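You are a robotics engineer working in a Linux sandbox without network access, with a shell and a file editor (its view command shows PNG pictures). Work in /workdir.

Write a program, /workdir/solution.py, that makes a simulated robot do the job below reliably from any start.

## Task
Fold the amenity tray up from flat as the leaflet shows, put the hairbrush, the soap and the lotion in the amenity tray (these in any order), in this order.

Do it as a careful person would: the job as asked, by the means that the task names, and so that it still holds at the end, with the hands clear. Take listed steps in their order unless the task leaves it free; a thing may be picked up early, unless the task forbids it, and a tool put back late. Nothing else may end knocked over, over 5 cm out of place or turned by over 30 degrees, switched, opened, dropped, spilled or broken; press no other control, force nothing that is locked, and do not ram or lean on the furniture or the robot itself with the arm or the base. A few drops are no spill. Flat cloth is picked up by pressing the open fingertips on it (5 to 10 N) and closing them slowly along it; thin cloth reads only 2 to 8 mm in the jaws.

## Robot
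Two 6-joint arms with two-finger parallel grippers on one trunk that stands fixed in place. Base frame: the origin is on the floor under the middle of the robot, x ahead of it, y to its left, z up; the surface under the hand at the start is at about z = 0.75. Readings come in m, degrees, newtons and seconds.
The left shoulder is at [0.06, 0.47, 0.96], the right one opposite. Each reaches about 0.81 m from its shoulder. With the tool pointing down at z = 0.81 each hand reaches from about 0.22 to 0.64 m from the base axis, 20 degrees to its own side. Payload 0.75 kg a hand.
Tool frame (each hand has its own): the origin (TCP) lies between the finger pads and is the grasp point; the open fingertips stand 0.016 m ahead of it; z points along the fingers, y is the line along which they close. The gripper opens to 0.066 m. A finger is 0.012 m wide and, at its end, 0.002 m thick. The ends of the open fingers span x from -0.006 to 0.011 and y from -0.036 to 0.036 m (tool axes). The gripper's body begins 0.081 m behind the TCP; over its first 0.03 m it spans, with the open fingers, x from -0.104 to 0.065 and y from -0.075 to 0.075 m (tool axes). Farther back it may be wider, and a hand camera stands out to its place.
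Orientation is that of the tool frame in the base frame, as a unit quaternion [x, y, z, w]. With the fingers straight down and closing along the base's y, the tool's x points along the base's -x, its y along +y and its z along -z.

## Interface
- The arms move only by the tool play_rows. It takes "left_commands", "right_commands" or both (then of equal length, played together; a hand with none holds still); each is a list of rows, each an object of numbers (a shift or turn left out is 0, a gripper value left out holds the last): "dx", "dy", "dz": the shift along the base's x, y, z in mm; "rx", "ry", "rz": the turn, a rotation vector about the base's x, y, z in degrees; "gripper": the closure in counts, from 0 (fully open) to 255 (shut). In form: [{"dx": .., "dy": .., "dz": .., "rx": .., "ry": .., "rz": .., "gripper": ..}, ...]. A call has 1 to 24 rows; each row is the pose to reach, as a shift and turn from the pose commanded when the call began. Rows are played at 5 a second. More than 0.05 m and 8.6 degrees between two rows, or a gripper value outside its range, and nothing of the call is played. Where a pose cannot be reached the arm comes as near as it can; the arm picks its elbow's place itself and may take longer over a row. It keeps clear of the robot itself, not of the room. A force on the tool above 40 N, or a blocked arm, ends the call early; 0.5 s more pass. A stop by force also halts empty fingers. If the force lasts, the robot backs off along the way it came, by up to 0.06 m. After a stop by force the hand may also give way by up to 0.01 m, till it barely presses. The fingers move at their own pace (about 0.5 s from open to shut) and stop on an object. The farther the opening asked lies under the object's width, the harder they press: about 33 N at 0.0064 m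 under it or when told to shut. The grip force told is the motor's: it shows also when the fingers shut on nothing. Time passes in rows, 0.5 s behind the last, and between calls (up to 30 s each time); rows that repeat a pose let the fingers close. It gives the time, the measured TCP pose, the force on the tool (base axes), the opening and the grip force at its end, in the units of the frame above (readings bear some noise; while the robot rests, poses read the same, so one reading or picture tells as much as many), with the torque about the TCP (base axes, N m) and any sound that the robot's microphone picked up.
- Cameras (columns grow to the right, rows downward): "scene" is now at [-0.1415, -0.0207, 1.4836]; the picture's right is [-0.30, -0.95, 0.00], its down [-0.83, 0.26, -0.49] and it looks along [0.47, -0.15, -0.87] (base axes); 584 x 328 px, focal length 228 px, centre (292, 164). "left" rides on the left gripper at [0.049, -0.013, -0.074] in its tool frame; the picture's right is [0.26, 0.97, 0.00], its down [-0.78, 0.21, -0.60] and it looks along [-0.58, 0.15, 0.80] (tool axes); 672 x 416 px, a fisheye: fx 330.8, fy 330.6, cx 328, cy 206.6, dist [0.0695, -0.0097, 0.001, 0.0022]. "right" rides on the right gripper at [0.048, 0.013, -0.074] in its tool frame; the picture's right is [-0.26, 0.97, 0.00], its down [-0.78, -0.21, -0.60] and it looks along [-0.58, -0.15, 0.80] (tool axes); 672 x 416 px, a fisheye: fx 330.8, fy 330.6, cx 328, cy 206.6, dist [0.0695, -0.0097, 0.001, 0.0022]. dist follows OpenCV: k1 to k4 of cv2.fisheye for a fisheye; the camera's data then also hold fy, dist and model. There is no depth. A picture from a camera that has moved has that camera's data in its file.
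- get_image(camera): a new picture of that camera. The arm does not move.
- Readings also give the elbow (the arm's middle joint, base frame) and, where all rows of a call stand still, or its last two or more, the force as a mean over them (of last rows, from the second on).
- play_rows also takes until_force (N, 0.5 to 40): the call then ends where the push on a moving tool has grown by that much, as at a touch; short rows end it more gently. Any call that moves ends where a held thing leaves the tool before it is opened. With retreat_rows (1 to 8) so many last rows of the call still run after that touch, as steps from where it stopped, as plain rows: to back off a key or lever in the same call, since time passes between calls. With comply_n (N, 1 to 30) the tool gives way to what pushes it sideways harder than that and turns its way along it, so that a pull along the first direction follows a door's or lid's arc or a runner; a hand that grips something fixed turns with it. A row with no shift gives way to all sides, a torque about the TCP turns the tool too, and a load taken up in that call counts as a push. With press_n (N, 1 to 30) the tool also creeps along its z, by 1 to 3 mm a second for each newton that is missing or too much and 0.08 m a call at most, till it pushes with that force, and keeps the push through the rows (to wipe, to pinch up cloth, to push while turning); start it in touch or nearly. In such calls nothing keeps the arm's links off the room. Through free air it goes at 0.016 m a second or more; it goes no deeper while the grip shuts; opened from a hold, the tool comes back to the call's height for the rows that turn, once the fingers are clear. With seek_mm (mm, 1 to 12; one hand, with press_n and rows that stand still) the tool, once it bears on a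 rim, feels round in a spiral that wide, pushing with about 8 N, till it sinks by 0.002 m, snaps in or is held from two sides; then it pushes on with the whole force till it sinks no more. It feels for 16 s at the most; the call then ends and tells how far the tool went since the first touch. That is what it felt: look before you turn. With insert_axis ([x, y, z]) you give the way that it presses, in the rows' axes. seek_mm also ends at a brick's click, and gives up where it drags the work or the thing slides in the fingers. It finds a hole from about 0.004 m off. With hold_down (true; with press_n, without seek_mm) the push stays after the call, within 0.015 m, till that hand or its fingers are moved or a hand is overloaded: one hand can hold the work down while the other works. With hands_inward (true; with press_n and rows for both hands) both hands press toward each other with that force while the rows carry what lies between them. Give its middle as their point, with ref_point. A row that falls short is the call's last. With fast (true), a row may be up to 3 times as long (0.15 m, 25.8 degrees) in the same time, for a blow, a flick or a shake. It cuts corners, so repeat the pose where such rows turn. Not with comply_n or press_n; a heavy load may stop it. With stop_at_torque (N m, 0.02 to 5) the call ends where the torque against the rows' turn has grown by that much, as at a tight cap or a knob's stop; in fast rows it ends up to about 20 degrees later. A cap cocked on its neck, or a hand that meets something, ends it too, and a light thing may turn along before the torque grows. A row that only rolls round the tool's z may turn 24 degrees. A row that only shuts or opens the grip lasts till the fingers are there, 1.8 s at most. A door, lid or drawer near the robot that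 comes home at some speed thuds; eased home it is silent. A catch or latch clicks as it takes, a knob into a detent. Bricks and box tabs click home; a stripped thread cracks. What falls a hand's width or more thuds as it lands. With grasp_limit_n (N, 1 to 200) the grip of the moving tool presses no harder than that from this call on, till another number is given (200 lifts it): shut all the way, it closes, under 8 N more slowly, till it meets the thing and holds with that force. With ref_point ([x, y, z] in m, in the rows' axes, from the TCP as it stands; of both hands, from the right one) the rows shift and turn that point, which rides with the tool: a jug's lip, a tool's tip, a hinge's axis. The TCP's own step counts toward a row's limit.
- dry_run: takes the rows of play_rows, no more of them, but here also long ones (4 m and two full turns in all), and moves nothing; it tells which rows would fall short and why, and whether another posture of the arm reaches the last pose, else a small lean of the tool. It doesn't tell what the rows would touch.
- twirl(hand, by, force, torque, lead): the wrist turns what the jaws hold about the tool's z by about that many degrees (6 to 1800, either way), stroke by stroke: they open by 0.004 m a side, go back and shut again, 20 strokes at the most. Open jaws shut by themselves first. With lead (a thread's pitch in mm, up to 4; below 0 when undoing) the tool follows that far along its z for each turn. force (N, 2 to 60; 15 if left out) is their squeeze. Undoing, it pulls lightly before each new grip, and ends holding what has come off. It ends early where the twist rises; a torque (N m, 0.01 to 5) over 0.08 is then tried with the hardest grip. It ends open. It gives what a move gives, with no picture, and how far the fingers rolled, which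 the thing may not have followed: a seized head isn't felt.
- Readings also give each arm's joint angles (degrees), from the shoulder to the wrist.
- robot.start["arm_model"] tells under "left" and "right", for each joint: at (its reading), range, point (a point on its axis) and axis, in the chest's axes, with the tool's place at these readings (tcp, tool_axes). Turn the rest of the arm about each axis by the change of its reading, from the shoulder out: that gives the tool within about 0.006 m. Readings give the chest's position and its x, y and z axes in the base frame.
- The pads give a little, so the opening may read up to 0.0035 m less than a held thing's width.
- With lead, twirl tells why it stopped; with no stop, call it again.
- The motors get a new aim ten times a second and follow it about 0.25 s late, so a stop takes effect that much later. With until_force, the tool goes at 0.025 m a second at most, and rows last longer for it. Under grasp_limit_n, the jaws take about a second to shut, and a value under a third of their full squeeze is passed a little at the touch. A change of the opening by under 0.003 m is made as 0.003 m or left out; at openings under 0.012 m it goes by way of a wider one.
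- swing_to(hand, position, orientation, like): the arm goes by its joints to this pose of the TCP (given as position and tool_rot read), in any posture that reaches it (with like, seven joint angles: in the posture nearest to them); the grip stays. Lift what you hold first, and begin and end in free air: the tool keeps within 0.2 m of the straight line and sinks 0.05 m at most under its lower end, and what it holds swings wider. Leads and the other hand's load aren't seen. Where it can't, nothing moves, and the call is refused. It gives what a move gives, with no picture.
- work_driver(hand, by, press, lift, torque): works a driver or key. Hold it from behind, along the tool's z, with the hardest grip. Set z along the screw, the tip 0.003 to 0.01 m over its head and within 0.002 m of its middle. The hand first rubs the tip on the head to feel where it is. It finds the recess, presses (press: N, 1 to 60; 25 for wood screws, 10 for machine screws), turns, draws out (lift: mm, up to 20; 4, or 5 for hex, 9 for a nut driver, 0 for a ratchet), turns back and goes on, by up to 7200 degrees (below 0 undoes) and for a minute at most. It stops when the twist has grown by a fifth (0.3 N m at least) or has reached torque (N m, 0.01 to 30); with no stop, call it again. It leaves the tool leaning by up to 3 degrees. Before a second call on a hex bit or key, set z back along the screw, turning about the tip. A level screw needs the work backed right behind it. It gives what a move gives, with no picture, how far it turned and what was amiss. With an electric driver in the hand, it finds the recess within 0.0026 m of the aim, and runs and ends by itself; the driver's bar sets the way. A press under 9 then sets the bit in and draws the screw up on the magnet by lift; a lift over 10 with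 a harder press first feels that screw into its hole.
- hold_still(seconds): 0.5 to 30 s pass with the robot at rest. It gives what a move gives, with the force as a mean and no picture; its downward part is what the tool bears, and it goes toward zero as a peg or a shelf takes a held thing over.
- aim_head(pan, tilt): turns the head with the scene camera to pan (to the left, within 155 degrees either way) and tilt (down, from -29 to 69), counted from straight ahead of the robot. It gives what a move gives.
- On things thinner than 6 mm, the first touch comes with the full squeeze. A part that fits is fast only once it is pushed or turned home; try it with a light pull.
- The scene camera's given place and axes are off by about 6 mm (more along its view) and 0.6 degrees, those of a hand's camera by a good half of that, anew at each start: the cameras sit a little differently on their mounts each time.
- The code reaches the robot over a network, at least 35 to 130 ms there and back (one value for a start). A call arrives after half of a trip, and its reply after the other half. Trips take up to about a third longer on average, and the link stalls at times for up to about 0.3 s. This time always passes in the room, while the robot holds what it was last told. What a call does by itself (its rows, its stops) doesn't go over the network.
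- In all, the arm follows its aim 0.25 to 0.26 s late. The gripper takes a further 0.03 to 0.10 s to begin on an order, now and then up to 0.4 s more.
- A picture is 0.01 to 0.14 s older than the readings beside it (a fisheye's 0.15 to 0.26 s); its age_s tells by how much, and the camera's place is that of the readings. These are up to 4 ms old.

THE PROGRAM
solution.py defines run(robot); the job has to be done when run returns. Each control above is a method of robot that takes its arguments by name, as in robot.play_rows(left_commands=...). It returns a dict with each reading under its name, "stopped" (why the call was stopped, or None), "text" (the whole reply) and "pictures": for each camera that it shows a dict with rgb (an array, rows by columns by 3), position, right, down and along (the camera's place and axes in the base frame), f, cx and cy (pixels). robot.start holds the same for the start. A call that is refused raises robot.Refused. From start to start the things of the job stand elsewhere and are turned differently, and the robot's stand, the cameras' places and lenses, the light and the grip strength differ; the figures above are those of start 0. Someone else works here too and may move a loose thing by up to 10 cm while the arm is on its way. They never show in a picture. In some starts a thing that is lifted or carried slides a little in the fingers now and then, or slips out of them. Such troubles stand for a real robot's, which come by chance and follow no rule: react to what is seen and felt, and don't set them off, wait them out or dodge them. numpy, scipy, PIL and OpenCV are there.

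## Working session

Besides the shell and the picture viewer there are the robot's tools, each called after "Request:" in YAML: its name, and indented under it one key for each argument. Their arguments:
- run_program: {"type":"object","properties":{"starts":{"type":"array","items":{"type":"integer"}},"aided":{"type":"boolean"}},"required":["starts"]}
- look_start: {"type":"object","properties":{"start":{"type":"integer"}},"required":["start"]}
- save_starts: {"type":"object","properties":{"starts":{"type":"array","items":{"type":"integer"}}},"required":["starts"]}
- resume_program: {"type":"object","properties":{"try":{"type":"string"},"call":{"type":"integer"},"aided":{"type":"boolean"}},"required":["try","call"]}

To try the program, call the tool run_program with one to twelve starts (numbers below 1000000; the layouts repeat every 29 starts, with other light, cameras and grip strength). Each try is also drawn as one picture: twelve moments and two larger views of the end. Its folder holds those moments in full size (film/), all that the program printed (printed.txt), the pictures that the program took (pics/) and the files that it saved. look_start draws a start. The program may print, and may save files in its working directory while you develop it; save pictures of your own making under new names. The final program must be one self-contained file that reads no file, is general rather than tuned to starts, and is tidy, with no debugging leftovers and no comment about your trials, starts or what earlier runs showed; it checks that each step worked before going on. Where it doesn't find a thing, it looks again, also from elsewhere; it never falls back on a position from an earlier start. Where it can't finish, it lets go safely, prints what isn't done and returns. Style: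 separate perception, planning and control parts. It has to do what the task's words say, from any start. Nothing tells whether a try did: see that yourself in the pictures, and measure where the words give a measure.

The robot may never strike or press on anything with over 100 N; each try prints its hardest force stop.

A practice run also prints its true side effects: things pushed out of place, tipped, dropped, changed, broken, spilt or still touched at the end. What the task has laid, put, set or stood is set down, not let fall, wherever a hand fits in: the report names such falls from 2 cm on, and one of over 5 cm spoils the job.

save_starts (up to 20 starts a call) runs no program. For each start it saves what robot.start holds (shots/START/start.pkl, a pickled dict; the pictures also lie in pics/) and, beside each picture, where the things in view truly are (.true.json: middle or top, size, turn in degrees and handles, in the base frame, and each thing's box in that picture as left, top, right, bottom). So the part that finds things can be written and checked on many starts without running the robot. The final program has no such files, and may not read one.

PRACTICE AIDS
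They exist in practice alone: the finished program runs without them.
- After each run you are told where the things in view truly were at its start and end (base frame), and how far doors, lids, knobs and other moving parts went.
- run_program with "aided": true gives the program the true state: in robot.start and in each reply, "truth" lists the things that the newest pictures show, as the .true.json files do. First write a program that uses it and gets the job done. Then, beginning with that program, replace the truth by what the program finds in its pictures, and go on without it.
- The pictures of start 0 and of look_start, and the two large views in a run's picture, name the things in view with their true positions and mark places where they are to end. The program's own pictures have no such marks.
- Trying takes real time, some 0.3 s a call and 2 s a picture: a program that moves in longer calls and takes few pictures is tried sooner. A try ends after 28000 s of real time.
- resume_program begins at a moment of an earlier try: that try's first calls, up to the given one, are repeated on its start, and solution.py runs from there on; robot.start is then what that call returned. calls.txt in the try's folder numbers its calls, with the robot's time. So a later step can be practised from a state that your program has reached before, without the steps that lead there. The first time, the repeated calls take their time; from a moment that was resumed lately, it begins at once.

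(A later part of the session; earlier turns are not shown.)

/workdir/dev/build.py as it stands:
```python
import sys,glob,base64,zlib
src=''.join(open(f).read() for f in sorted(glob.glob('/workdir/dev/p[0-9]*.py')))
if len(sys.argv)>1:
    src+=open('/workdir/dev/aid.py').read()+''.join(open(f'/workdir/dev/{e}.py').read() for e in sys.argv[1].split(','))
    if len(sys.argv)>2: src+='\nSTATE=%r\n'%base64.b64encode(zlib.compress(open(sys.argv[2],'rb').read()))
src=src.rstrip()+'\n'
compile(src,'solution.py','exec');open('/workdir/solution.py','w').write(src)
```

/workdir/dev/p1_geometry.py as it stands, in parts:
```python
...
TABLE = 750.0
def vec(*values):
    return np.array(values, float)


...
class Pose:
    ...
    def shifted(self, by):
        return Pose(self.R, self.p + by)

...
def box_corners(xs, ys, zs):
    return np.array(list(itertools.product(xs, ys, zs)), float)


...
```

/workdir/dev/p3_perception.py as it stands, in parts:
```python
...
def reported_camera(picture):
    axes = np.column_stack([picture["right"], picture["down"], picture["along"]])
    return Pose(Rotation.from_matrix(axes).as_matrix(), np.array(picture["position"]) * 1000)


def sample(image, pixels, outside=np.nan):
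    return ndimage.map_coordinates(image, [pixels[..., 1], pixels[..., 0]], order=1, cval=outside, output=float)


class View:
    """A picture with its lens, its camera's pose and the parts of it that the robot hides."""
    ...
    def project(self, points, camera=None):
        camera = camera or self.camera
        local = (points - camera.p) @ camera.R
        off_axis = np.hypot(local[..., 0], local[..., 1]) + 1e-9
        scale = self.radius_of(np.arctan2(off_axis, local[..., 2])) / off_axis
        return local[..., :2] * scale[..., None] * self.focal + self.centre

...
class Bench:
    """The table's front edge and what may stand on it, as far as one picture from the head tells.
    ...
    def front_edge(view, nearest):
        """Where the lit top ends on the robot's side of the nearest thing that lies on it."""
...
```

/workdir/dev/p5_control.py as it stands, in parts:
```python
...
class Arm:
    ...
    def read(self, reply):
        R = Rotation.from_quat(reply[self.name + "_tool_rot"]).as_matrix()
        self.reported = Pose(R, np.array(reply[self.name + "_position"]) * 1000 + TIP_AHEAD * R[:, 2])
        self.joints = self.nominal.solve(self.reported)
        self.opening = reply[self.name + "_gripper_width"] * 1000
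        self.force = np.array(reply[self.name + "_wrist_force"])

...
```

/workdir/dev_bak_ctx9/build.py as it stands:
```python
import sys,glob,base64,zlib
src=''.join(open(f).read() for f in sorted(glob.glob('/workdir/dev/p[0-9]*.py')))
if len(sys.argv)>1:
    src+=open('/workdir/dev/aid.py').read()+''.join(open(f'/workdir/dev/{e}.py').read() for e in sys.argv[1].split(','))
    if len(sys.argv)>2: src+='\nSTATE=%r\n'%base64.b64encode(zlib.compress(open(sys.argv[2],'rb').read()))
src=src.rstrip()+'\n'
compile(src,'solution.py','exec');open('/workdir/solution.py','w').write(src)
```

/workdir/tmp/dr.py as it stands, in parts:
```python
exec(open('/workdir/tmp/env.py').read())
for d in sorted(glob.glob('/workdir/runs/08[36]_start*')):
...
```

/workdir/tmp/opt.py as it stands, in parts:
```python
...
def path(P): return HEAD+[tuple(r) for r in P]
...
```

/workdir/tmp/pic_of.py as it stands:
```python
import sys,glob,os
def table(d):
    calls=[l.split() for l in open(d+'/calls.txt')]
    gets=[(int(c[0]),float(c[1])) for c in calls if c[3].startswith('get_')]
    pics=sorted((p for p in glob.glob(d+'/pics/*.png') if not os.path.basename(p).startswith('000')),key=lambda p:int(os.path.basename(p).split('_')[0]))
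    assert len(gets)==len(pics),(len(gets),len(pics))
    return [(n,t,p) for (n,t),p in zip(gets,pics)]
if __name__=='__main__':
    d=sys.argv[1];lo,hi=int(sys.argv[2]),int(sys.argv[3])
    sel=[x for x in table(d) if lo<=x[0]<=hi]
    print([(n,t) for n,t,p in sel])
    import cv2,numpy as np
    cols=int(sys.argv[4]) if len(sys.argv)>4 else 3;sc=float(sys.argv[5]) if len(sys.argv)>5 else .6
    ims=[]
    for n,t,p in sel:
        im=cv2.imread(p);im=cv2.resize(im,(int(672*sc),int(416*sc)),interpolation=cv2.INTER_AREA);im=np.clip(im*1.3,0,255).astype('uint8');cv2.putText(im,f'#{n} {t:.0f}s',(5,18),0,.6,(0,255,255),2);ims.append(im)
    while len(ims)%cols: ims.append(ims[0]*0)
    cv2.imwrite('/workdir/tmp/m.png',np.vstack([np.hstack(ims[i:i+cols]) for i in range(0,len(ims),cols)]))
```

View /workdir/tmp/m.png

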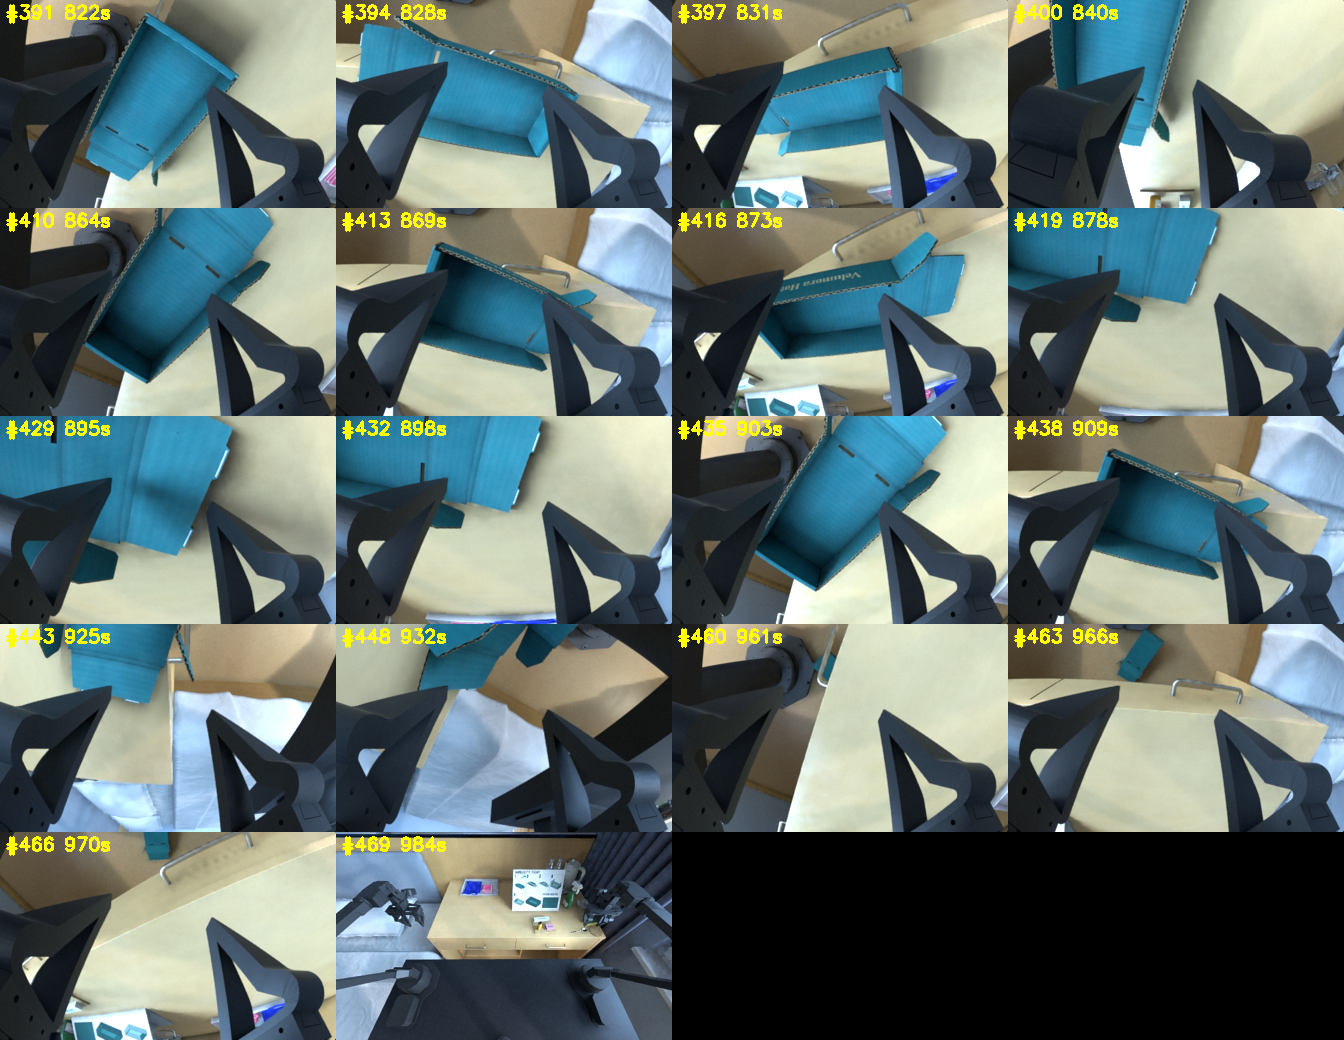

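```bash
cd /workdir; python3 - <<'E'
import sys;sys.path.insert(0,'tmp')
from pic_of import table
import json
for n,t,p in table('runs/102_start268'):
    if 400<=n<=466:
        j=json.load(open(p[:-4]+'.json'));print(n,t,j['position'],j['along'],j['right'])
E
python3 tmp/pic_of.py runs/102_start268 435 448 2 1.0; cp tmp/m.png tmp/m1.png; python3 tmp/pic_of.py runs/102_start269 100 161 4 0.5
```

```text
400 840.2 [0.46, 0.1939, 0.9389] [0.0426, -0.6546, -0.7548] [0.9915, 0.1207, -0.0487]
410 863.8 [0.395, 0.2279, 0.9721] [0.0379, -0.4921, -0.8697] [0.9222, 0.3525, -0.1592]
413 869.2 [0.294, 0.0786, 0.9726] [0.3983, 0.1968, -0.8959] [-0.1857, 0.9737, 0.1314]
416 872.7 [0.2635, 0.2228, 0.9333] [0.5848, -0.3902, -0.7112] [0.4607, 0.8813, -0.1046]
419 878.0 [0.4046, 0.2932, 0.9181] [0.5763, -0.086, -0.8126] [-0.0184, 0.9928, -0.1182]
429 895.1 [0.404, 0.2902, 0.8538] [0.5867, -0.0382, -0.8089] [-0.0225, 0.9977, -0.0634]
432 897.6 [0.4041, 0.2909, 0.9189] [0.5876, -0.051, -0.8075] [-0.0136, 0.9973, -0.0729]
435 903.4 [0.3975, 0.2295, 0.9713] [0.0448, -0.4953, -0.8676] [0.9188, 0.3613, -0.1588]
438 908.9 [0.2957, 0.0781, 0.9718] [0.3964, 0.1988, -0.8963] [-0.1927, 0.9725, 0.1305]
443 925.4 [0.3743, 0.205, 0.9332] [0.0174, 0.6699, -0.7422] [-0.9994, -0.0101, -0.0326]
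448 932.1 [0.3909, 0.212, 0.9317] [-0.4041, 0.5517, -0.7296] [-0.8148, -0.5796, 0.0131]
460 960.9 [0.3961, 0.2266, 0.9716] [0.0388, -0.4951, -0.8679] [0.9203, 0.3562, -0.162]
463 966.3 [0.2956, 0.0777, 0.9725] [0.3978, 0.1974, -0.896] [-0.1911, 0.973, 0.1296]
466 969.8 [0.2651, 0.2221, 0.9331] [0.5858, -0.3875, -0.7119] [0.4571, 0.8832, -0.1046]
[(435, 903.4), (438, 908.9), (443, 925.4), (448, 932.1)]
[(101, 212.5), (104, 215.2), (107, 218.3), (110, 223.8), (113, 227.6), (116, 236.4), (126, 253.8), (129, 256.4), (132, 259.3), (135, 264.8), (138, 268.5), (141, 275.4), (155, 300.9), (158, 306.4), (161, 310.3)]
```

View /workdir/tmp/m1.png

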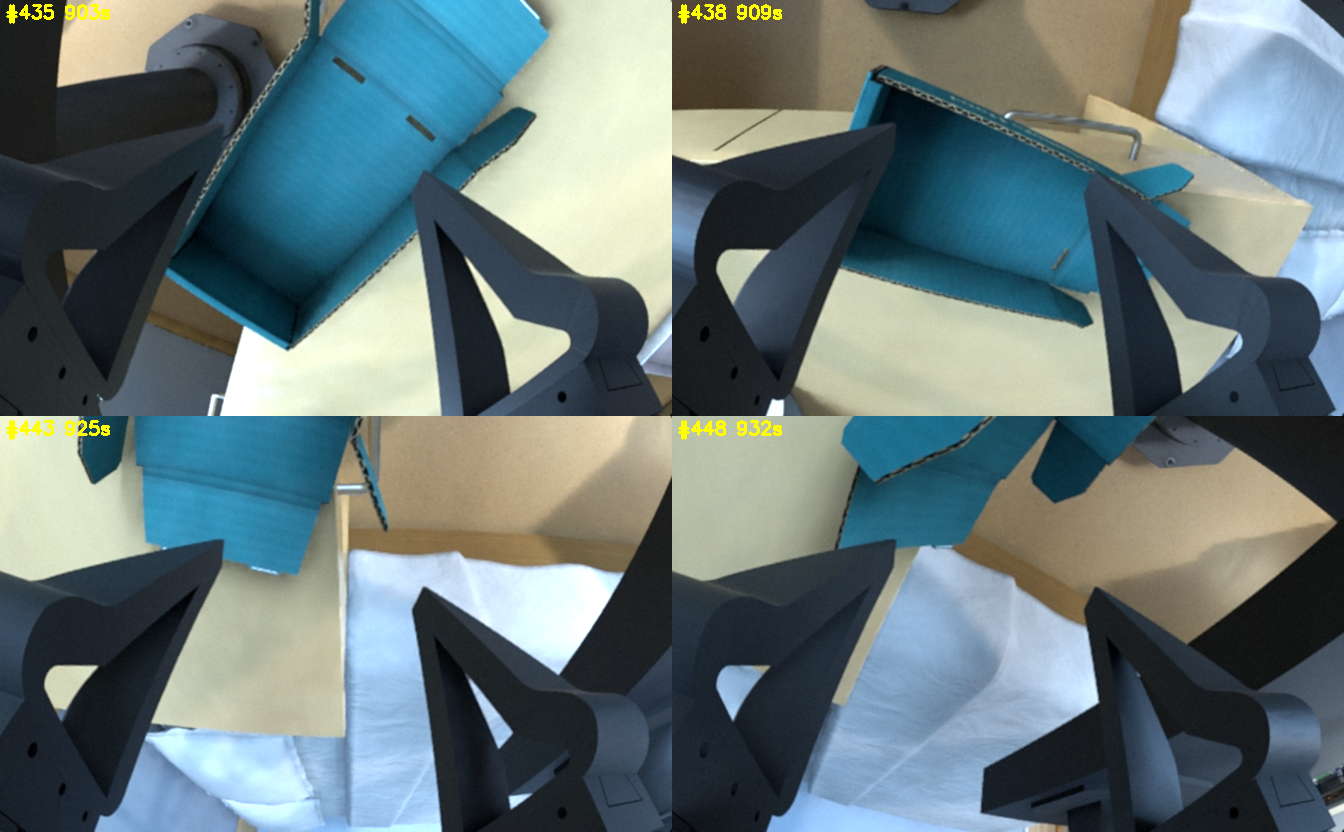

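View /workdir/tmp/m.png

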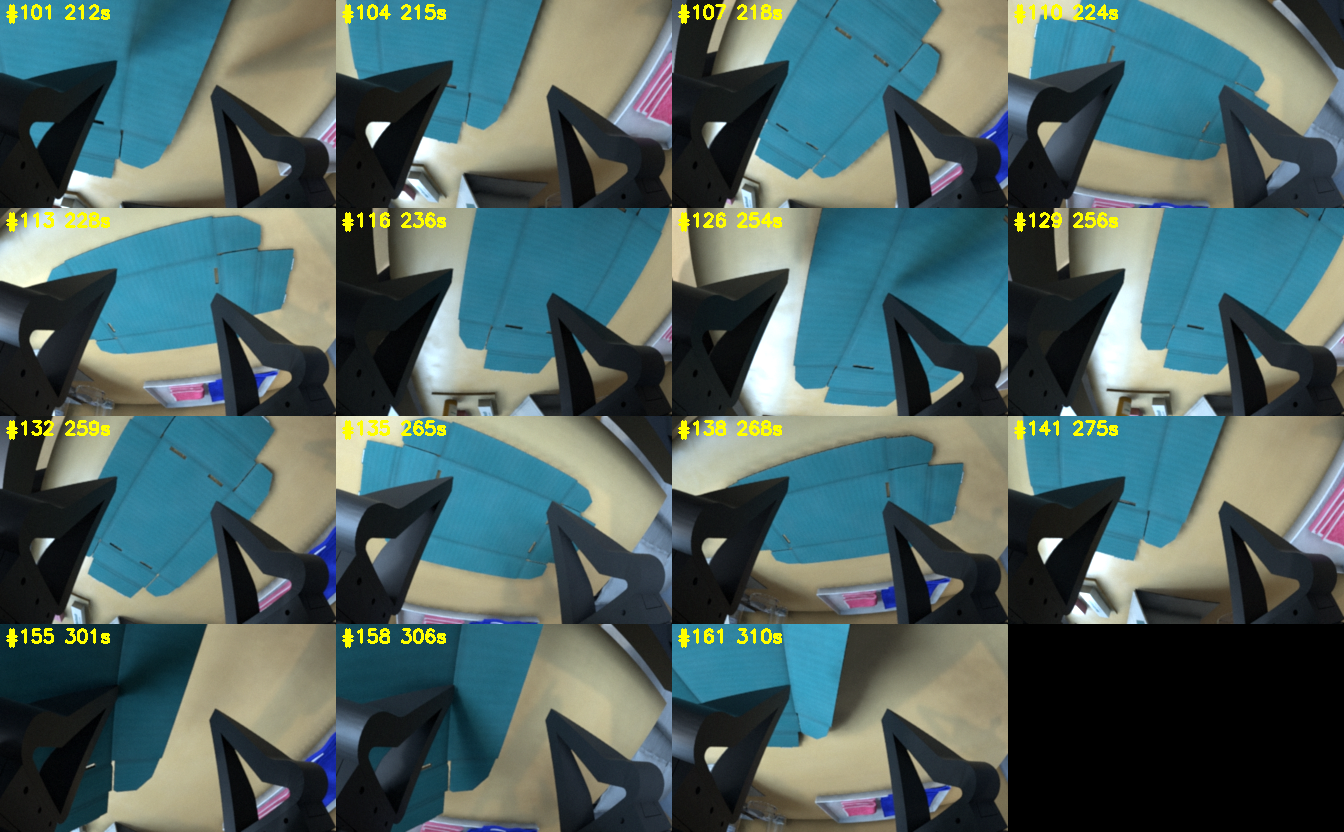

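```bash
cd /workdir; sed -n '/^class Bench/,$p' dev/p3_perception.py
python3 dev/build.py e1
```

```text
class Bench:
    """The table's front edge and what may stand on it, as far as one picture from the head tells.

    Things count as upright, but for the broad leaflet, which is propped up and leans back.
    """
    CELL, LEAFLET_SLOPE = 12.0, 0.44

    def __init__(self, view, tray, items, headroom):
        """headroom is how high the place of the toiletries counts as taken."""
        free = shades_of(view.smooth, view.table)["bare"].astype(np.uint8)
        known = np.zeros_like(free)
        for thing in (tray, *items):
            view.paint(known, thing.solids())
        known = cv2.dilate(known, np.ones((11, 11), np.uint8))
        free = cv2.morphologyEx(free | known, cv2.MORPH_CLOSE, np.ones((3, 3), np.uint8))
        free &= 1 - (known & cv2.morphologyEx(1 - free, cv2.MORPH_CLOSE, np.ones((1, 61), np.uint8)))
        self.front = self.front_edge(view, np.vstack([thing.skin() for thing in (tray, *items)])[:, 0].min())

        xs, ys, zs = np.arange(self.front + 15, 900, self.CELL), np.arange(-560, 561, self.CELL), np.arange(0, 330, self.CELL)
        grid = box_corners(xs, ys, zs + TABLE).reshape(len(xs), len(ys), len(zs), 3)
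        broad = ndimage.binary_opening(sample(free, view.project(grid[:, :, 0]), 1) < 0.5, np.ones((8, 28)))
        grid[ndimage.binary_dilation(broad, iterations=2), :, 0] += zs * self.LEAFLET_SLOPE
        filled = np.logical_and.accumulate(sample(free, view.project(grid), 1) < 0.5, axis=2)
        clutter = grid[filled & ~ndimage.binary_erosion(filled)]
        platform = box_corners([PLATFORM_FRONT], ys, np.arange(TABLE, PLATFORM_TOP, self.CELL))
        board = self.board_under(items)
        self.fixed = np.vstack([clutter, platform, *(board + Z * z for z in np.linspace(0, headroom, int(headroom / 30) + 1))])

    @staticmethod
    def front_edge(view, nearest):
        """Where the lit top ends on the robot's side of the nearest thing that lies on it."""
        xs = np.arange(nearest - 120, nearest + 100, 3.0)
        grid = box_corners(xs, np.arange(-350, 500, 10.0), [TABLE]).reshape(len(xs), -1, 3)
        profile = np.log(sample(view.smooth[..., 0], view.project(grid), 0.0) + 6)
        rise = np.median(profile[4:] - profile[:-4], axis=1)
        peaks = np.flatnonzero((rise > 0.08) & (rise == ndimage.maximum_filter1d(rise, 7)))
        return xs[peaks[-1] + 2] if len(peaks) else nearest

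    @staticmethod
    def board_under(items):
        """Points on the board that the toiletries lie on, which has the table's colour."""
        frame = max(items, key=lambda item: item.size[0]).pose
        local = frame.inverse()(np.vstack([item.skin() for item in items]))
        low, high = local.min(axis=0) - 22, local.max(axis=0) + 22
        points = frame(box_corners(*(np.linspace(low[k], high[k], 18) for k in range(2)), [0]))
        return points * (1, 1, 0) + Z * (TABLE + 8)

    def overhang(self, pose):
        """How far a tray's floor stands out over the table's edge at this pose."""
        return self.front - pose(PRISMS["floor"])[:, 0].min()

    def carries(self, pose, inset=55.0, overhang=12.0):
        return pose.p[0] > self.front + inset and self.overhang(pose) < overhang
```

Request:
run_program:
  starts: [268,269]
  aided: true

```text
start 268: the program ran to its end; ended at 1481 s after 709 calls; force stops 0; side effects: none; picture: runs/103_start268/film.png
truly, at the start (base frame, m): amenity tray middle [0.505, 0.067, 0.751], turned 96.0 degrees; hairbrush middle [0.541, -0.322, 0.768], turned 97.0 degrees; amenity tray inside top [0.501, 0.066, 0.753], turned 96.0 degrees; soap middle [0.463, -0.371, 0.769], turned 97.0 degrees; lotion middle [0.452, -0.282, 0.795], turned 97.0 degrees; amenity tray left back ear middle [0.436, -0.061, 0.751], turned to 0.0 degrees (shut 90.0, open 0.0); toiletries board middle [0.493, -0.327, 0.754], turned 97.0 degrees; amenity tray left inner wall middle [0.523, -0.109, 0.751], turned to -0.0 degrees (shut 90.0, open 0.0); amenity tray left wall top middle [0.52, -0.082, 0.751], turned to -0.0 degrees (shut 90.0, open 0.0); amenity tray left outer wall middle [0.518, -0.055, 0.751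], turned to 0.0 degrees (shut 90.0, open 0.0); amenity tray back wall middle [0.423, 0.058, 0.751], turned to -0.0 degrees (shut 90.0, open 0.0); amenity tray right back ear middle [0.412, 0.179, 0.751], turned to -0.0 degrees (shut 90.0, open 0.0); amenity tray left front ear middle [0.599, -0.045, 0.751], turned to -0.0 degrees (shut 90.0, open 0.0); amenity tray right outer wall middle [0.493, 0.189, 0.751], turned to 0.0 degrees (shut 90.0, open 0.0); amenity tray right wall top middle [0.49, 0.216, 0.751], turned to -0.0 degrees (shut 90.0, open 0.0); amenity tray right inner wall middle [0.488, 0.243, 0.751], turned to -0.0 degrees (shut 90.0, open 0.0)
truly, at the end (base frame, m): amenity tray middle [0.475, -0.061, 0.751], turned -94.0 degrees; hairbrush middle [0.445, -0.066, 0.763], turned 86.0 degrees; amenity tray inside top [0.479, -0.061, 0.753], turned -94.0 degrees; soap middle [0.502, -0.028, 0.764], turned -4.0 degrees; lotion middle [0.49, -0.103, 0.79], turned -28.0 degrees; teaspoon middle [0.435, -0.61, 0.757], turned -82.0 degrees; toiletries board middle [0.493, -0.327, 0.754], turned 97.0 degrees; coaster middle [0.435, -0.745, 0.753], turned -90.0 degrees; surface spray bottle trigger middle [0.67, -0.595, 0.93], turned to -0.0 degrees (shut 0.0, open 20.0); amenity tray right wall top middle [0.468, -0.156, 0.799], turned to 91.8 degrees (shut 90.0, open 0.0); amenity tray right front ear middle [0.435, -0.153, 0.774], turned to 89.5 degrees (shut 90.0, open 0.0); amenity tray right outer wall middle [0.467, -0.159, 0.776], turned to 89.4 degrees (shut 90.0, open 0.0); sponge middle [0.525, -0.73, 0.766]; amenity tray right inner wall middle [0.468, -0.152, 0.776], turned to 87.4 degrees (shut 90.0, open 0.0)
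truly, parts that move: amenity tray left back ear turns from 90 (shut) to 0 (open) degrees: 0 at the start, -24.2 to 141.7 on the way, 89.5 at the end; amenity tray left inner wall turns from 90 (shut) to 0 (open) degrees: -0 at the start, -0 to 108.4 on the way, 87.3 at the end; amenity tray left wall top turns from 90 (shut) to 0 (open) degrees: -0 at the start, -0 to 99.4 on the way, 91.8 at the end; amenity tray left outer wall turns from 90 (shut) to 0 (open) degrees: 0 at the start, -0.1 to 90.5 on the way, 89.4 at the end; amenity tray back wall turns from 90 (shut) to 0 (open) degrees: -0 at the start, -0 to 146.8 on the way, 89.4 at the end; amenity tray right back ear turns from 90 (shut) to 0 (open) degrees: -0 at the start, -24.2 to 138.8 on the way, 89.5 at the end; amenity tray left front ear turns from 90 (shut) to 0 (open) degrees: -0 at the start, -52.5 to 136.6 on the way, 89.5 at the end; amenity tray right outer wall turns from 90 (shut) to 0 (open) degrees: 0 at the start, -0.1 to 90.5 on the way, 89.4 at the end

start 269: the program ran to its end; ended at 1545 s after 717 calls; force stops 0; side effects: none; picture: runs/103_start269/film.png
truly, at the start (base frame, m): amenity tray middle [0.35, 0.288, 0.751], turned -91.0 degrees; hairbrush middle [0.364, -0.097, 0.768], turned 106.0 degrees; amenity tray inside top [0.354, 0.288, 0.753], turned -91.0 degrees; soap middle [0.295, -0.159, 0.769], turned 106.0 degrees; lotion middle [0.27, -0.072, 0.795], turned 106.0 degrees; amenity tray left back ear middle [0.434, 0.408, 0.751], turned to 0.0 degrees (shut 90.0, open 0.0); toiletries board middle [0.318, -0.11, 0.754], turned 106.0 degrees; amenity tray left outer wall middle [0.352, 0.411, 0.751], turned to 0.0 degrees (shut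 90.0, open 0.0); amenity tray left wall top middle [0.352, 0.438, 0.751], turned to -0.0 degrees (shut 90.0, open 0.0); amenity tray back wall middle [0.433, 0.287, 0.751], turned to -0.0 degrees (shut 90.0, open 0.0); amenity tray left inner wall middle [0.353, 0.465, 0.751], turned to -0.0 degrees (shut 90.0, open 0.0); amenity tray right inner wall middle [0.348, 0.112, 0.751], turned to -0.0 degrees (shut 90.0, open 0.0); amenity tray right wall top middle [0.348, 0.139, 0.751], turned to -0.0 degrees (shut 90.0, open 0.0); amenity tray left front ear middle [0.27, 0.41, 0.751], turned to -0.0 degrees (shut 90.0, open 0.0); amenity tray right front ear middle [0.267, 0.169, 0.751], turned to 0.0 degrees (shut 90.0, open 0.0); amenity tray right outer wall middle [0.349, 0.166, 0.751], turned to 0.0 degrees (shut 90.0, open 0.0)
truly, at the end (base frame, m): amenity tray middle [0.342, 0.067, 0.751], turned 18.0 degrees; hairbrush middle [0.325, 0.089, 0.763], turned -162.0 degrees; amenity tray inside top [0.341, 0.071, 0.753], turned 18.0 degrees; soap middle [0.382, 0.053, 0.764], turned 107.0 degrees; lotion middle [0.308, 0.035, 0.79], turned -115.0 degrees; surface spray bottle trigger middle [0.47, -0.495, 0.93], turned to -0.0 degrees (shut 0.0, open 20.0); teaspoon middle [0.235, -0.51, 0.757], turned -82.0 degrees; sponge middle [0.325, -0.63, 0.766]; surface spray bottle middle [0.5, -0.49, 0.862], turned 10.0 degrees; coaster middle [0.235, -0.645, 0.753], turned -90.0 degrees; kettle plug middle [0.508, -0.652, 0.783], turned -90.0 degrees; kettle cord middle [0.531, -0.598, 0.762]; folding leaflet middle [0.539, -0.222, 0.883], turned -91.0 degrees; amenity tray back wall middle [0.324, 0.123, 0.776], turned to 89.7 degrees (shut 90.0, open 0.0); right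 desk drawer middle [0.366, -0.339, 0.628], slid to 0.0 (shut 0.0, open 0.36); amenity tray right back ear middle [0.423, 0.128, 0.774], turned to 89.5 degrees (shut 90.0, open 0.0)
truly, parts that move: amenity tray left back ear turns from 90 (shut) to 0 (open) degrees: 0 at the start, -60 to 143.3 on the way, 89.5 at the end; amenity tray left outer wall turns from 90 (shut) to 0 (open) degrees: 0 at the start, -0.1 to 90.5 on the way, 89.4 at the end; amenity tray left wall top turns from 90 (shut) to 0 (open) degrees: -0 at the start, -0 to 98.8 on the way, 91.6 at the end; amenity tray back wall turns from 90 (shut) to 0 (open) degrees: -0 at the start, -0 to 155 on the way, 89.7 at the end; amenity tray left inner wall turns from 90 (shut) to 0 (open) degrees: -0 at the start, -0 to 110.1 on the way, 87.5 at the end; amenity tray right inner wall turns from 90 (shut) to 0 (open) degrees: -0 at the start, -0 to 108.8 on the way, 87.6 at the end; amenity tray right wall top turns from 90 (shut) to 0 (open) degrees: -0 at the start, -0 to 99.6 on the way, 91.6 at the end; amenity tray left front ear turns from 90 (shut) to 0 (open) degrees: -0 at the start, -60.3 to 138.4 on the way, 89.5 at the end
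```

```bash
cd /workdir; cp solution_v101.py solution.py; grep -vE "overlap|every row" runs/103_start268/log.txt | cut -c1-170 | sed -n '1,75p'; ls runs/103_start268/*.pkl | tr '\n' ' '; grep -h "front" runs/*/log.txt | grep "head err" | wc -l
```

```text
gauge [-2.   2.  -0.2]
head err [-3.1  3.2  0. ] front 386.8
left [ 1.4  0.3  0.3 -4.5  0.6  0.5] [ 5.2 -0.2 -4.2 -0.4  0.   0. ]
right [ 0.3  0.5 -0.5 -0.9  1.5  2.2] [ 4.2 -0.2  1.7  0.1 -0.6 -0.1]
#69 item lotion 1.000 0.000 0.000 err [ 1.4 -0.6  0.4] 0.0 at [ 448.6 -279.8  795. ]
#85 sight 0.000 0.000 err [-0.4 -1.5] 0.2 T [461.2 155.2 -83.2] W 0,0 |  W 0,0
drag [20]  #85 tip 28,-64,121 e 0,-1,-1 F -3,-2,-0 w 66.0/66 G 0  W 0,0 slid 0,1 
#101 stroke at [-30.  59.] 0 from 0.0 to 0.0
#110 sight 0.000 0.000 err [-0.3 -0.8] 0.2 T [457.0 154.4 -82.8] W 11,0 |  W 10,3
#126 stroke at [-60. -59.] 0 from 2.6 to 2.6
#135 sight 0.000 0.000 err [ 0.1 -1.2] 0.3 T [460.8 153.5 -82.9] W 11,11 |  W 11,13
#151 stroke at [-30.  59.] 0 from 10.8 to 73.6
#160 sight 0.000 0.000 err [-0.1 -0.8] 0.1 T [454.9 153.3 -82.4] W 34,11 |  W 34,14
#176 stroke at [-60. -59.] 10 from 13.6 to 75.9
#186 sight 0.000 0.000 err [-0.1 -0.5] 0.3 T [458.4 153.1 -82.7] W 34,35 |  W 33,35
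#203 stroke at [-30.  59.] 0 from 33.4 to 129.7
#212 sight 0.000 0.000 err [-0.2 -0.8] 0.2 T [448.7 151.0 -82.2] W 74,35 |  W 73,36
#229 stroke at [-60. -59.] -10 from 35.7 to 117.8
#238 sight 0.000 0.000 err [-0.4 -0.4] 0.3 T [454.2 151.3 -82.3] W 74,71 |  W 73,72
#254 stroke at [-60. -59.] 10 from 72.0 to 150.0
#264 sight 0.000 0.000 err [ 0.  -0.6] 0.2 T [459.9 150.5 -83.0] W 74,88 +(e -0,-11 o 0,-0,nan) -(e -0,-11 o 0,-0,-0) |  W 74,88 +(e -1,-10 o 0,0,0) -(e 0,-11 o 0,0,0)
#280 stroke at [-30.  59.] 0 from 73.8 to 150.0
#289 sight 0.000 0.000 err [ 0.1 -0.5] 0.3 T [450.3 150.8 -82.0] W 91,88 +(e -28,-11 o 0,-0,nan) -(e -28,-11 o 0,-0,-0) |  W 91,88 +(e -27,-10 o 0,0,0) -(e -29,-11 o 0,0,
WALLS
#297 carried tray
#306 sight 0.000 0.000 err [0.6 0. ] 0.3 T [455.3 124.5 79.5] W 88,91 +(e -11,-28 o 0,-0,-0) -(e -11,-28 o 0,-0,nan) |  W 88,92 +(e -11,-29 o 0,0,0) -(e -10,-27 o 0,0,0)
#322 stroke at [146.3   0. ] 0.0 from 0.0 to 37.3
#328 sight 0.000 0.000 err [-0.3 -0. ] 0.2 T [455.8 124.4 79.4] W 88,91 +(e -11,-28 o -0,0,nan) -(e -11,-28 o 0,-0,-0) |  W 88,92 +(e -11,-29 o 0,0,9) -(e -10,-27 o 0,0,0
hold_down []  #335 tip 128,59,99 e 2,0,1 F -1,-1,-2 w 66.0/66 G 0  W 88,91 +(e -11,nan o 0,0,8) slid 1,-0 
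  holder [-38.8   0.    1.4] lean 30 F [ 0.1 -1.9 15.2]
fold_ear [1]  #346 tip 95,28,99 e 3,-1,-0 F -0,-0,-2 w 24.8/25 G 0  W 86,91 +(e 83,-28 o 0,0,nan) slid 1,-0 
fold_ear [-1]  #357 tip 94,-28,98 e 2,0,-1 F 0,0,-2 w 24.8/25 G 0  W 86,88 +(e 83,86 o 0,0,nan) slid 2,1 
  #362 bent tip 61,-1,62 e 3,-1,1 F 0,-1,7 w 49.5/50 G 0
raise_flap []  #364 tip 182,1,125 e 1,1,-1 F -0,0,-2 w 49.9/50 G 0  W 86,88 +(e nan,86 o 52,55,11) slid 2,1 
  #370 heard: click, click >> 
roll_flap []  #370 tip 96,-2,16 e 2,-2,4 F 3,7,7 w 8.5/0 G 25  W 87,88 +(e 90,90 o 90,80,100) slid 1,1 
seat_flap []  #370 tip 96,-2,16 e 2,-2,4 F 3,7,7 w 8.5/0 G 25  W 87,88 +(e 90,90 o 90,80,100) slid 1,1 
press_ridge []  #380 tip 94,0,91 e 1,0,-1 F -0,1,-2 w 56.4/56 G 0  W 88,88 +(e 90,90 o 89,92,87) slid 2,1 
#390 sight 0.000 0.001 0.000 err [ 0.4 -0.5] 0.2 T [455.4 125.9 79.4] W 88,88 +(e 90,90 o 89,92,87) -(e -11,-28 o 0,-0,nan) |  W 89,89 +(e 90,90 o 90,90,90) -(e -10,-27 o
END1
#399 carried tray
#408 sight 0.002 0.000 err [-0.7 -0.7] 0.5 T [456.5 129.3 79.7] W 90,88 +(e -28,-11 o 0,-0,-0) -(e 90,nan o 89,92,87) |  W 90,89 +(e -27,-10 o 0,0,0) -(e 90,90 o 90,90,90
#424 stroke at [146.3   0. ] 0.0 from 0.0 to 38.6
#430 sight 0.000 0.000 err [-1.  -0.3] 0.3 T [457.5 128.4 79.6] W 90,88 +(e -28,-11 o -0,0,nan) -(e 90,90 o 89,92,87) |  W 90,89 +(e -27,-10 o 0,0,9) -(e 90,90 o 90,90,90
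hold_down []  #436 tip 127,59,100 e 1,-0,2 F -0,-3,-1 w 66.0/66 G 0  W 90,88 +(e -28,nan o 0,0,9) slid 1,0 
  holder [-26.   16.8   3. ] lean 35 F [-1.6 -3.1 15.4]
fold_ear [1]  #447 tip 93,28,98 e 0,-1,-1 F 1,0,-2 w 24.8/25 G 0  W 88,88 +(e 81,-11 o 0,0,nan) slid 1,0 
fold_ear [-1]  #458 tip 97,-29,98 e 5,-1,-1 F 0,1,-3 w 24.8/25 G 0  W 88,88 +(e 81,84 o 0,0,nan) slid 5,-2 
  #463 bent tip 62,-2,60 e 4,-2,-1 F -1,0,6 w 49.5/50 G 0
raise_flap []  #465 tip 182,0,125 e 1,0,-2 F -1,1,-3 w 49.9/50 G 0  W 88,88 +(e 85,nan o 51,57,12) slid 5,-3 
  #470 heard: click, click >> 
roll_flap []  #471 tip 99,-3,16 e 4,-3,4 F 3,5,5 w 8.5/0 G 24  W 89,nan +(e 90,90 o 90,80,100) slid 4,-3 
seat_flap []  #471 tip 99,-3,16 e 4,-3,4 F 3,5,5 w 8.5/0 G 24  W 89,nan +(e 90,90 o 90,80,100) slid 4,-3 
press_ridge []  #480 tip 93,-1,91 e 0,-1,-1 F -0,1,-2 w 55.4/56 G 0  W 89,89 +(e 90,90 o 89,92,87) slid 4,-2 
#490 sight 0.000 0.000 0.000 err [-1.   0.2] -0.0 T [455.6 129.3 79.4] W 89,89 +(e 90,90 o 89,92,87) -(e 90,nan o 89,92,87) |  W 89,89 +(e 90,90 o 88,90,90) -(e 90,90 o 9
FOLDED
#496 sight 0.000 err [-0.5  0.2] 0.2 T [455.6 129.3 79.5] W 89,89 +(e 90,nan o 89,92,87) -(e 90,90 o 89,92,87) |  W 89,89 +(e 90,90 o 90,90,90) -(e 90,90 o 90,90,90)
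#503 item hairbrush 0.000 err [ 1.  -0.3 -0.1] -0.1 at [ 537.5 -320.1  768. ]
#509 item soap 0.000 err [ 1.7 -1.1  0.1] -0.2 at [ 459.3 -368.8  769. ]
#515 item lotion 0.000 err [ 1.  -0.9  1.1] 0.0 at [ 448.6 -279.8  795. ]
plan carry to [472. -60.] 85.7
#525 carried tray
#532 sight 0.007 0.000 err [ 0.1 -0.2] 0.2 T [472.5 -58.4 85.6] W 90,89 +(e 90,nan o 89,92,87) -(e 90,90 o 89,92,87) |  W 89,89 +(e 90,90 o 90,90,90) -(e 90,90 o 90,90,90
#539 item hairbrush 0.000 err [ 1.3 -0.4 -0.3] -0.2 at [ 537.5 -320.1  768. ]
#545 item soap 0.000 err [ 1.8 -1.1 -0.1] -0.4 at [ 459.3 -368.8  769. ]
#551 item lotion 0.000 err [ 1.1 -0.9  0.6] 0.0 at [ 448.6 -279.8  795. ]
plan hairbrush slot [-8. 31.] take z [-0.2  2.1 -9.8] put z [ 2.1  3.  -9.3] spare 35
#555 confirm hairbrush err [ 1.3 -0.4 -0.3] -0.2 at [ 537.5 -320.1  768. ]
#557 picked w 27.1 G 8 F [ 1.9 -0.8  5.6] e [-2.2 -0.1 -2.5] rel [ 1.6  1.1 -4.5] tilt 0
#559 carried w 27.1 G 8 F [-5.7 -4.8 -0.1] e [-1.2  0.7 -1.2] rel [ 1.4  0.1 -4.1] tilt 18
#566 put hairbrush w 34.0 G 0 F [ 1.4  1.4 -1.1] e [ 1.  -0.   0.9]
#572 sight 0.000 0.000 err [ 0.3 -0.4] 0.1 T [472.5 -58.3 85.6] W 90,89 +(e 90,nan o 89,92,87) -(e 90,90 o 89,92,87) |  W 89,89 +(e 90,90 o 90,90,90) -(e 90,90 o 90,90,90
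#578 item hairbrush 0.000 err [-0.5 -0.  -0.5] 0.6 in tray [-8.1 29.9 13. ] 0
#585 item soap 0.000 err [ 1.7 -0.9 -0. ] -0.4 at [ 459.3 -368.8  769. ]
#591 item lotion 0.000 err [ 0.3 -0.9  0.7] 0.0 at [ 449.6 -279.8  795. ]
runs/103_start268/cp110.pkl runs/103_start268/cp135.pkl runs/103_start268/cp160.pkl runs/103_start268/cp186.pkl runs/103_start268/cp212.pkl runs/103_start268/cp238.pkl runs/103_start268/cp264.pkl runs/103_start268/cp289.pkl runs/103_start268/cp306.pkl runs/103_start268/cp328.pkl runs/103_start268/cp390.pkl runs/103_start268/cp408.pkl runs/103_start268/cp430.pkl runs/103_start268/cp490.pkl runs/103_start268/cp496.pkl runs/103_start268/cp532.pkl runs/103_start268/cp572.pkl runs/103_start268/cp606.pkl runs/103_start268/cp647.pkl runs/103_start268/cp688.pkl runs/103_start268/cp72.pkl runs/103_start268/cp85.pkl runs/103_start268/views.pkl 58
```

```bash
cd /workdir; cat dev/e8.py; echo ------; cat dev/e9.py; echo -----; cat tmp/env.py; for f in $(grep -l "head err" runs/*/log.txt); do echo -n "$(basename $(dirname $f) | sed 's/_start/:/') $(grep -h 'head err' $f | head -1 | sed 's/.*front//'); "; done | fold -w 200
```

```text
def experiment(robot):
    job=resumed(robot);robot.n=446;lk=job.lookout;rig=job.rig;f=job.folder;arm=rig.left
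    rig.reply=robot.start
    for a in rig.arms: a.read(robot.start)
    PART[0]=lambda t:folds(t).split(' -(')[0]
    approach, slide, lift, bend, leave = raising_pass()
    arm.aim,=placed(f.tray.pose,bend[-2:-1]);arm.slack=np.zeros(6)
    for w in arm.steps_along(placed(f.tray.pose,bend[-4:]),5): arm.commanded=arm.command_for(w)
    arm.accepted=arm.commanded,arm.aim
    def see(tag): say(tag);snap(rig,'left',tag);detail(f)
    see('start')
    def follow(s,ws,**k): _follow(s,ws,**k);see('f')
    Folder.follow=follow
    f.follow(lift[-1:],stride=5)
    f.follow(raising_pass(8.0)[3],stride=5)
    rig.wait(6)
    f.follow(leave,stride=10)
------
def experiment(robot):
    job=Job(robot);trace(job);job.measure();checkpoint(job.rig,lk=job.lookout)
-----
import sys,glob,pickle,json,time
exec(''.join(open(f).read() for f in sorted(glob.glob('/workdir/dev/p[0-9]*.py')))+open('/workdir/dev/aid.py').read())
def load_cp(f): return fancy(pickle.load(open(f,'rb')))
def start(s): return pickle.load(open(f'/workdir/shots/{s}/start.pkl','rb'))
def truth(s):
    T={}
    for f in glob.glob(f'/workdir/shots/{s}/pics/*.true.json'):
        d=json.load(open(f));d=d if isinstance(d,list) else d.get('things',d)
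        for t in d: T[t['name']]=t
    return T
def montage(ims,cols,scale=1):
    h=max(i.shape[0] for i in ims);w=max(i.shape[1] for i in ims);ims=[cv2.copyMakeBorder(np.ascontiguousarray(i),0,h-i.shape[0],0,w-i.shape[1],0) for i in ims]
    while len(ims)%cols: ims.append(ims[0]*0)
    cv2.imwrite('/workdir/tmp/m.png',cv2.resize(np.vstack([np.hstack(ims[i:i+cols]) for i in range(0,len(ims),cols)])[...,::-1],None,fx=scale,fy=scale,interpolation=cv2.INTER_AREA if scale<1 else cv2.INTER_CUBIC))
def outline(v,things,im=None,col=(255,0,0)):
    im=v.rgb.copy() if im is None else im
    for t in things:
        m=v.paint(np.zeros_like(v.hidden),t.solids());im[(m-cv2.erode(m,np.ones((3,3),np.uint8)))>0]=col
    return im
SPY.append(type('S',(),{'n':0}))
056:0  281.8; 057:0  281.9; 076:1  282.1; 076:13  334.5; 076:18  321.5; 076:2  220.7; 076:21  332.4; 076:25  324.1; 076:3  279.5; 076:9  327.1; 082:30  278.0; 082:31  216.7; 082:33  223.3; 082:34  215
.6; 082:35  222.2; 082:36  374.8; 082:37  210.3; 082:38  330.8; 082:39  278.0; 082:40  207.7; 082:47  328.0; 082:50  326.5; 083:58  284.1; 083:61  293.1; 083:70  328.8; 083:71  333.4; 083:72  374.6; 0
83:73  327.0; 083:74  212.7; 083:75  211.6; 083:77  324.1; 083:78  376.8; 083:83  315.1; 083:85  214.5; 086:104  211.3; 086:105  327.3; 086:109  215.1; 086:110  215.2; 086:111  277.4; 086:113  220.0; 
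086:114  214.5; 086:115  284.6; 086:89  216.4; 086:93  222.9; 086:96  327.8; 086:98  213.1; 088:210  371.9; 092:212  327.1; 092:213  279.2; 092:216  333.3; 092:217  378.1; 092:221  328.9; 092:223  382
.4; 092:224  332.3; 092:228  320.5; 097:251  323.9; 103:268  386.8; 103:269  209.9; 
```

```bash
cd /workdir; cat > tmp/fe1.py <<'E'
exec(open('/workdir/tmp/env.py').read())
sys.path.insert(0,'/workdir/tmp')
from pic_of import table
def load_pic(p):
    j=json.load(open(p[:-4]+'.json'));j['rgb']=cv2.imread(p)[...,::-1].copy();return j
for d in ('runs/102_start268','runs/103_start268'):
    for n,t,p in table(d):
        if 'scene' in p and n<90:
            pic=load_pic(p);v=View(pic,reported_camera(pic).shifted(-vec(-3.1,3.2,0)))
            nearest=393.
            xs = np.arange(nearest - 120, nearest + 100, 3.0)
            grid = box_corners(xs, np.arange(-350, 500, 10.0), [TABLE]).reshape(len(xs), -1, 3)
            profile = np.log(sample(v.smooth[..., 0], v.project(grid), 0.0) + 6)
            rise = np.median(profile[4:] - profile[:-4], axis=1)
            print(d,n,Bench.front_edge(v,nearest));print(' '.join('%d:%d'%(x,100*r) for x,r in zip(xs[2:],rise) if 300<x<420))
            last=p
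    cv2.imwrite('tmp/m.png',cv2.resize(cv2.imread(last),None,fx=2,fy=2,interpolation=cv2.INTER_CUBIC))
E
python3 tmp/fe1.py; sed -n '/^class View/,/^def /p' dev/p3_perception.py; grep -n "def shades_of" -A22 dev/p3_perception.py
```

```text
runs/102_start268 7 375.0
303:1 306:2 309:2 312:2 315:2 318:1 321:1 324:1 327:2 330:2 333:2 336:2 339:2 342:2 345:2 348:2 351:2 354:2 357:1 360:1 363:0 366:1 369:2 372:6 375:8 378:6 381:4 384:0 387:-1 390:-1 393:-1 396:-1 399:-1 402:-1 405:-2 408:-2 411:-2 414:-1 417:-1
runs/102_start268 57 375.0
303:2 306:2 309:2 312:2 315:2 318:1 321:1 324:1 327:2 330:2 333:2 336:2 339:2 342:2 345:2 348:2 351:2 354:2 357:1 360:0 363:0 366:1 369:2 372:6 375:8 378:6 381:4 384:1 387:0 390:-1 393:-2 396:-1 399:-1 402:-1 405:-2 408:-2 411:-2 414:-1 417:-2
runs/102_start268 72 279.0
303:1 306:2 309:3 312:2 315:2 318:1 321:1 324:1 327:1 330:2 333:2 336:2 339:2 342:2 345:2 348:2 351:2 354:1 357:1 360:1 363:0 366:1 369:3 372:6 375:7 378:5 381:4 384:0 387:0 390:-1 393:-1 396:-1 399:-1 402:-1 405:-2 408:-2 411:-1 414:-1 417:-1
runs/103_start268 7 393.0
303:1 306:2 309:2 312:2 315:2 318:2 321:1 324:1 327:2 330:2 333:3 336:3 339:2 342:2 345:2 348:2 351:2 354:2 357:2 360:1 363:0 366:1 369:3 372:6 375:6 378:4 381:0 384:-2 387:-3 390:-2 393:-2 396:-1 399:-1 402:-1 405:-1 408:-1 411:-1 414:-1 417:-1
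runs/103_start268 57 393.0
303:2 306:2 309:2 312:2 315:2 318:2 321:2 324:2 327:2 330:2 333:2 336:3 339:2 342:2 345:2 348:2 351:2 354:2 357:1 360:1 363:1 366:1 369:3 372:6 375:6 378:4 381:0 384:-2 387:-3 390:-2 393:-2 396:-1 399:-1 402:-1 405:-1 408:-1 411:-1 414:-1 417:-1
runs/103_start268 72 393.0
303:2 306:2 309:3 312:2 315:2 318:1 321:1 324:1 327:2 330:2 333:3 336:3 339:3 342:2 345:3 348:2 351:2 354:2 357:1 360:1 363:1 366:1 369:3 372:6 375:5 378:4 381:0 384:-2 387:-2 390:-2 393:-1 396:-1 399:-1 402:-1 405:-1 408:-1 411:-1 414:-1 417:-1
class View:
    """A picture with its lens, its camera's pose and the parts of it that the robot hides."""

    def __init__(self, picture, camera):
        self.rgb = np.asarray(picture["rgb"])
        self.camera = camera
        self.focal = vec(picture["f"], picture.get("fy", picture["f"]))
        self.centre = vec(picture["cx"], picture["cy"])
        self.fisheye = np.array(picture["dist"]) if picture.get("model") == "fisheye" else None
        self.hidden = np.zeros(self.rgb.shape[:2], np.uint8)
        self.smooth = cv2.GaussianBlur(self.rgb.astype(np.float32), (0, 0), 0.7)
        red, green, blue = np.moveaxis(self.smooth + 6, 2, 0)
        self.teal = np.log((green + blue) / (2 * red))
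        self.table = self.table_colour()

    def table_colour(self):
        pixels = self.project(box_corners(np.arange(220, 700, 12), np.arange(-450, 560, 12), [TABLE]))
        colours = np.column_stack([sample(self.smooth[..., k], pixels, 0.0) for k in range(3)])
        colours = colours[colours[:, 1] > 0]
        if len(colours) < 50:
            colours = self.smooth[::8, ::8].reshape(-1, 3)
        warmth = np.log((colours[:, 0] + 6) / (colours[:, 2] + 6))
        warm = colours[warmth >= min(0.11, np.percentile(warmth, 90) - 0.08)]
        return np.median(warm[warm[:, 1] >= np.percentile(warm[:, 1], 30)], axis=0)

    def compare_table(self, earlier):
        """Falls back on the table's usual colour in this camera's pictures if this one shows too little of the table."""
        usual = np.median(earlier, axis=0)
        change = np.log((self.table + 6) / (usual + 6))
        if abs(change[1]) > 0.45 or np.ptp(change) > 0.08:
            self.table = usual

    def radius_of(self, angle):
        if self.fisheye is None:
            return np.tan(np.minimum(angle, 1.45))
        return angle * np.polyval([*self.fisheye[::-1], 1], np.minimum(angle, 1.6) ** 2)

    def project(self, points, camera=None):
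        camera = camera or self.camera
        local = (points - camera.p) @ camera.R
        off_axis = np.hypot(local[..., 0], local[..., 1]) + 1e-9
        scale = self.radius_of(np.arctan2(off_axis, local[..., 2])) / off_axis
        return local[..., :2] * scale[..., None] * self.focal + self.centre

    def paint(self, mask, solids, camera=None):
        """Draws convex solids, each given by its corners, into a mask."""
        for corners in solids:
            halfway = (corners[:, None] + corners[None]).reshape(-1, 3) / 2
            pixels = np.clip(self.project(halfway, camera), -3000, 3000)
            cv2.fillConvexPoly(mask, cv2.convexHull(np.round(pixels * 8).astype(np.int32)), 1, shift=3)
        return mask

    def hide(self, solids, margin):
        mask = self.paint(np.zeros_like(self.hidden), solids)
        self.hidden |= cv2.dilate(mask, np.ones((2 * margin + 1,) * 2, np.uint8))


def image_normals(view, camera, points, along, outward):
237:def shades_of(rgb, table):
238-    """How far each pixel is of each colour that matters, judged against the table's colour."""
239-    relative = np.log((rgb + 6) / (table + 6)).astype(np.float32)
240-    light = relative[..., 1]
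241-    red, blue = relative[..., 0] - light, relative[..., 2] - light
242-    dim = ramp(-light, 0.6, 0.9)
243-    teal = ramp(-red - 0.17 * dim, 0.25, 0.48) * ramp(-blue, -0.9, -0.7)
244-    grey = np.minimum(ramp(blue - red, 0.14, 0.3), ramp(-red, 0.02, 0.08)) * (1 - teal)
245-    glare = ramp(rgb[..., 1], 230, 245) * ramp(rgb[..., 2], 243, 252) * (1 - teal)
246-    return {"teal": teal,
247-            "white": np.maximum(grey * (1 - dim), glare),
248-            "dark": np.maximum(grey * dim, ramp(-light, 1.5, 1.8) * (1 - teal)),
249-            "pink": np.minimum(ramp(blue + red, 0.18, 0.36), ramp(red, -0.04, 0.04)) * (1 - glare),
250-            "amber": ramp(red - blue, 0.14, 0.32) * ramp(-blue, 0.05, 0.15),
251-            "bare": (np.abs(red - 0.03) < 0.14) * (blue < 0.13) * (blue > -0.5) * (light > -1.3) * (glare < 0.5)}
252-
253-
254-class Chart:
255-    """A picture redrawn on a level plane round a thing, and where it shows that thing's colours."""
256-
257-    def __init__(self, view, thing, half, cell):
258-        self.eye, self.cell, self.card = view.camera.p, cell, isinstance(thing, Tray)
259-        self.corner = thing.pose.p - vec(half, half, 0)
```

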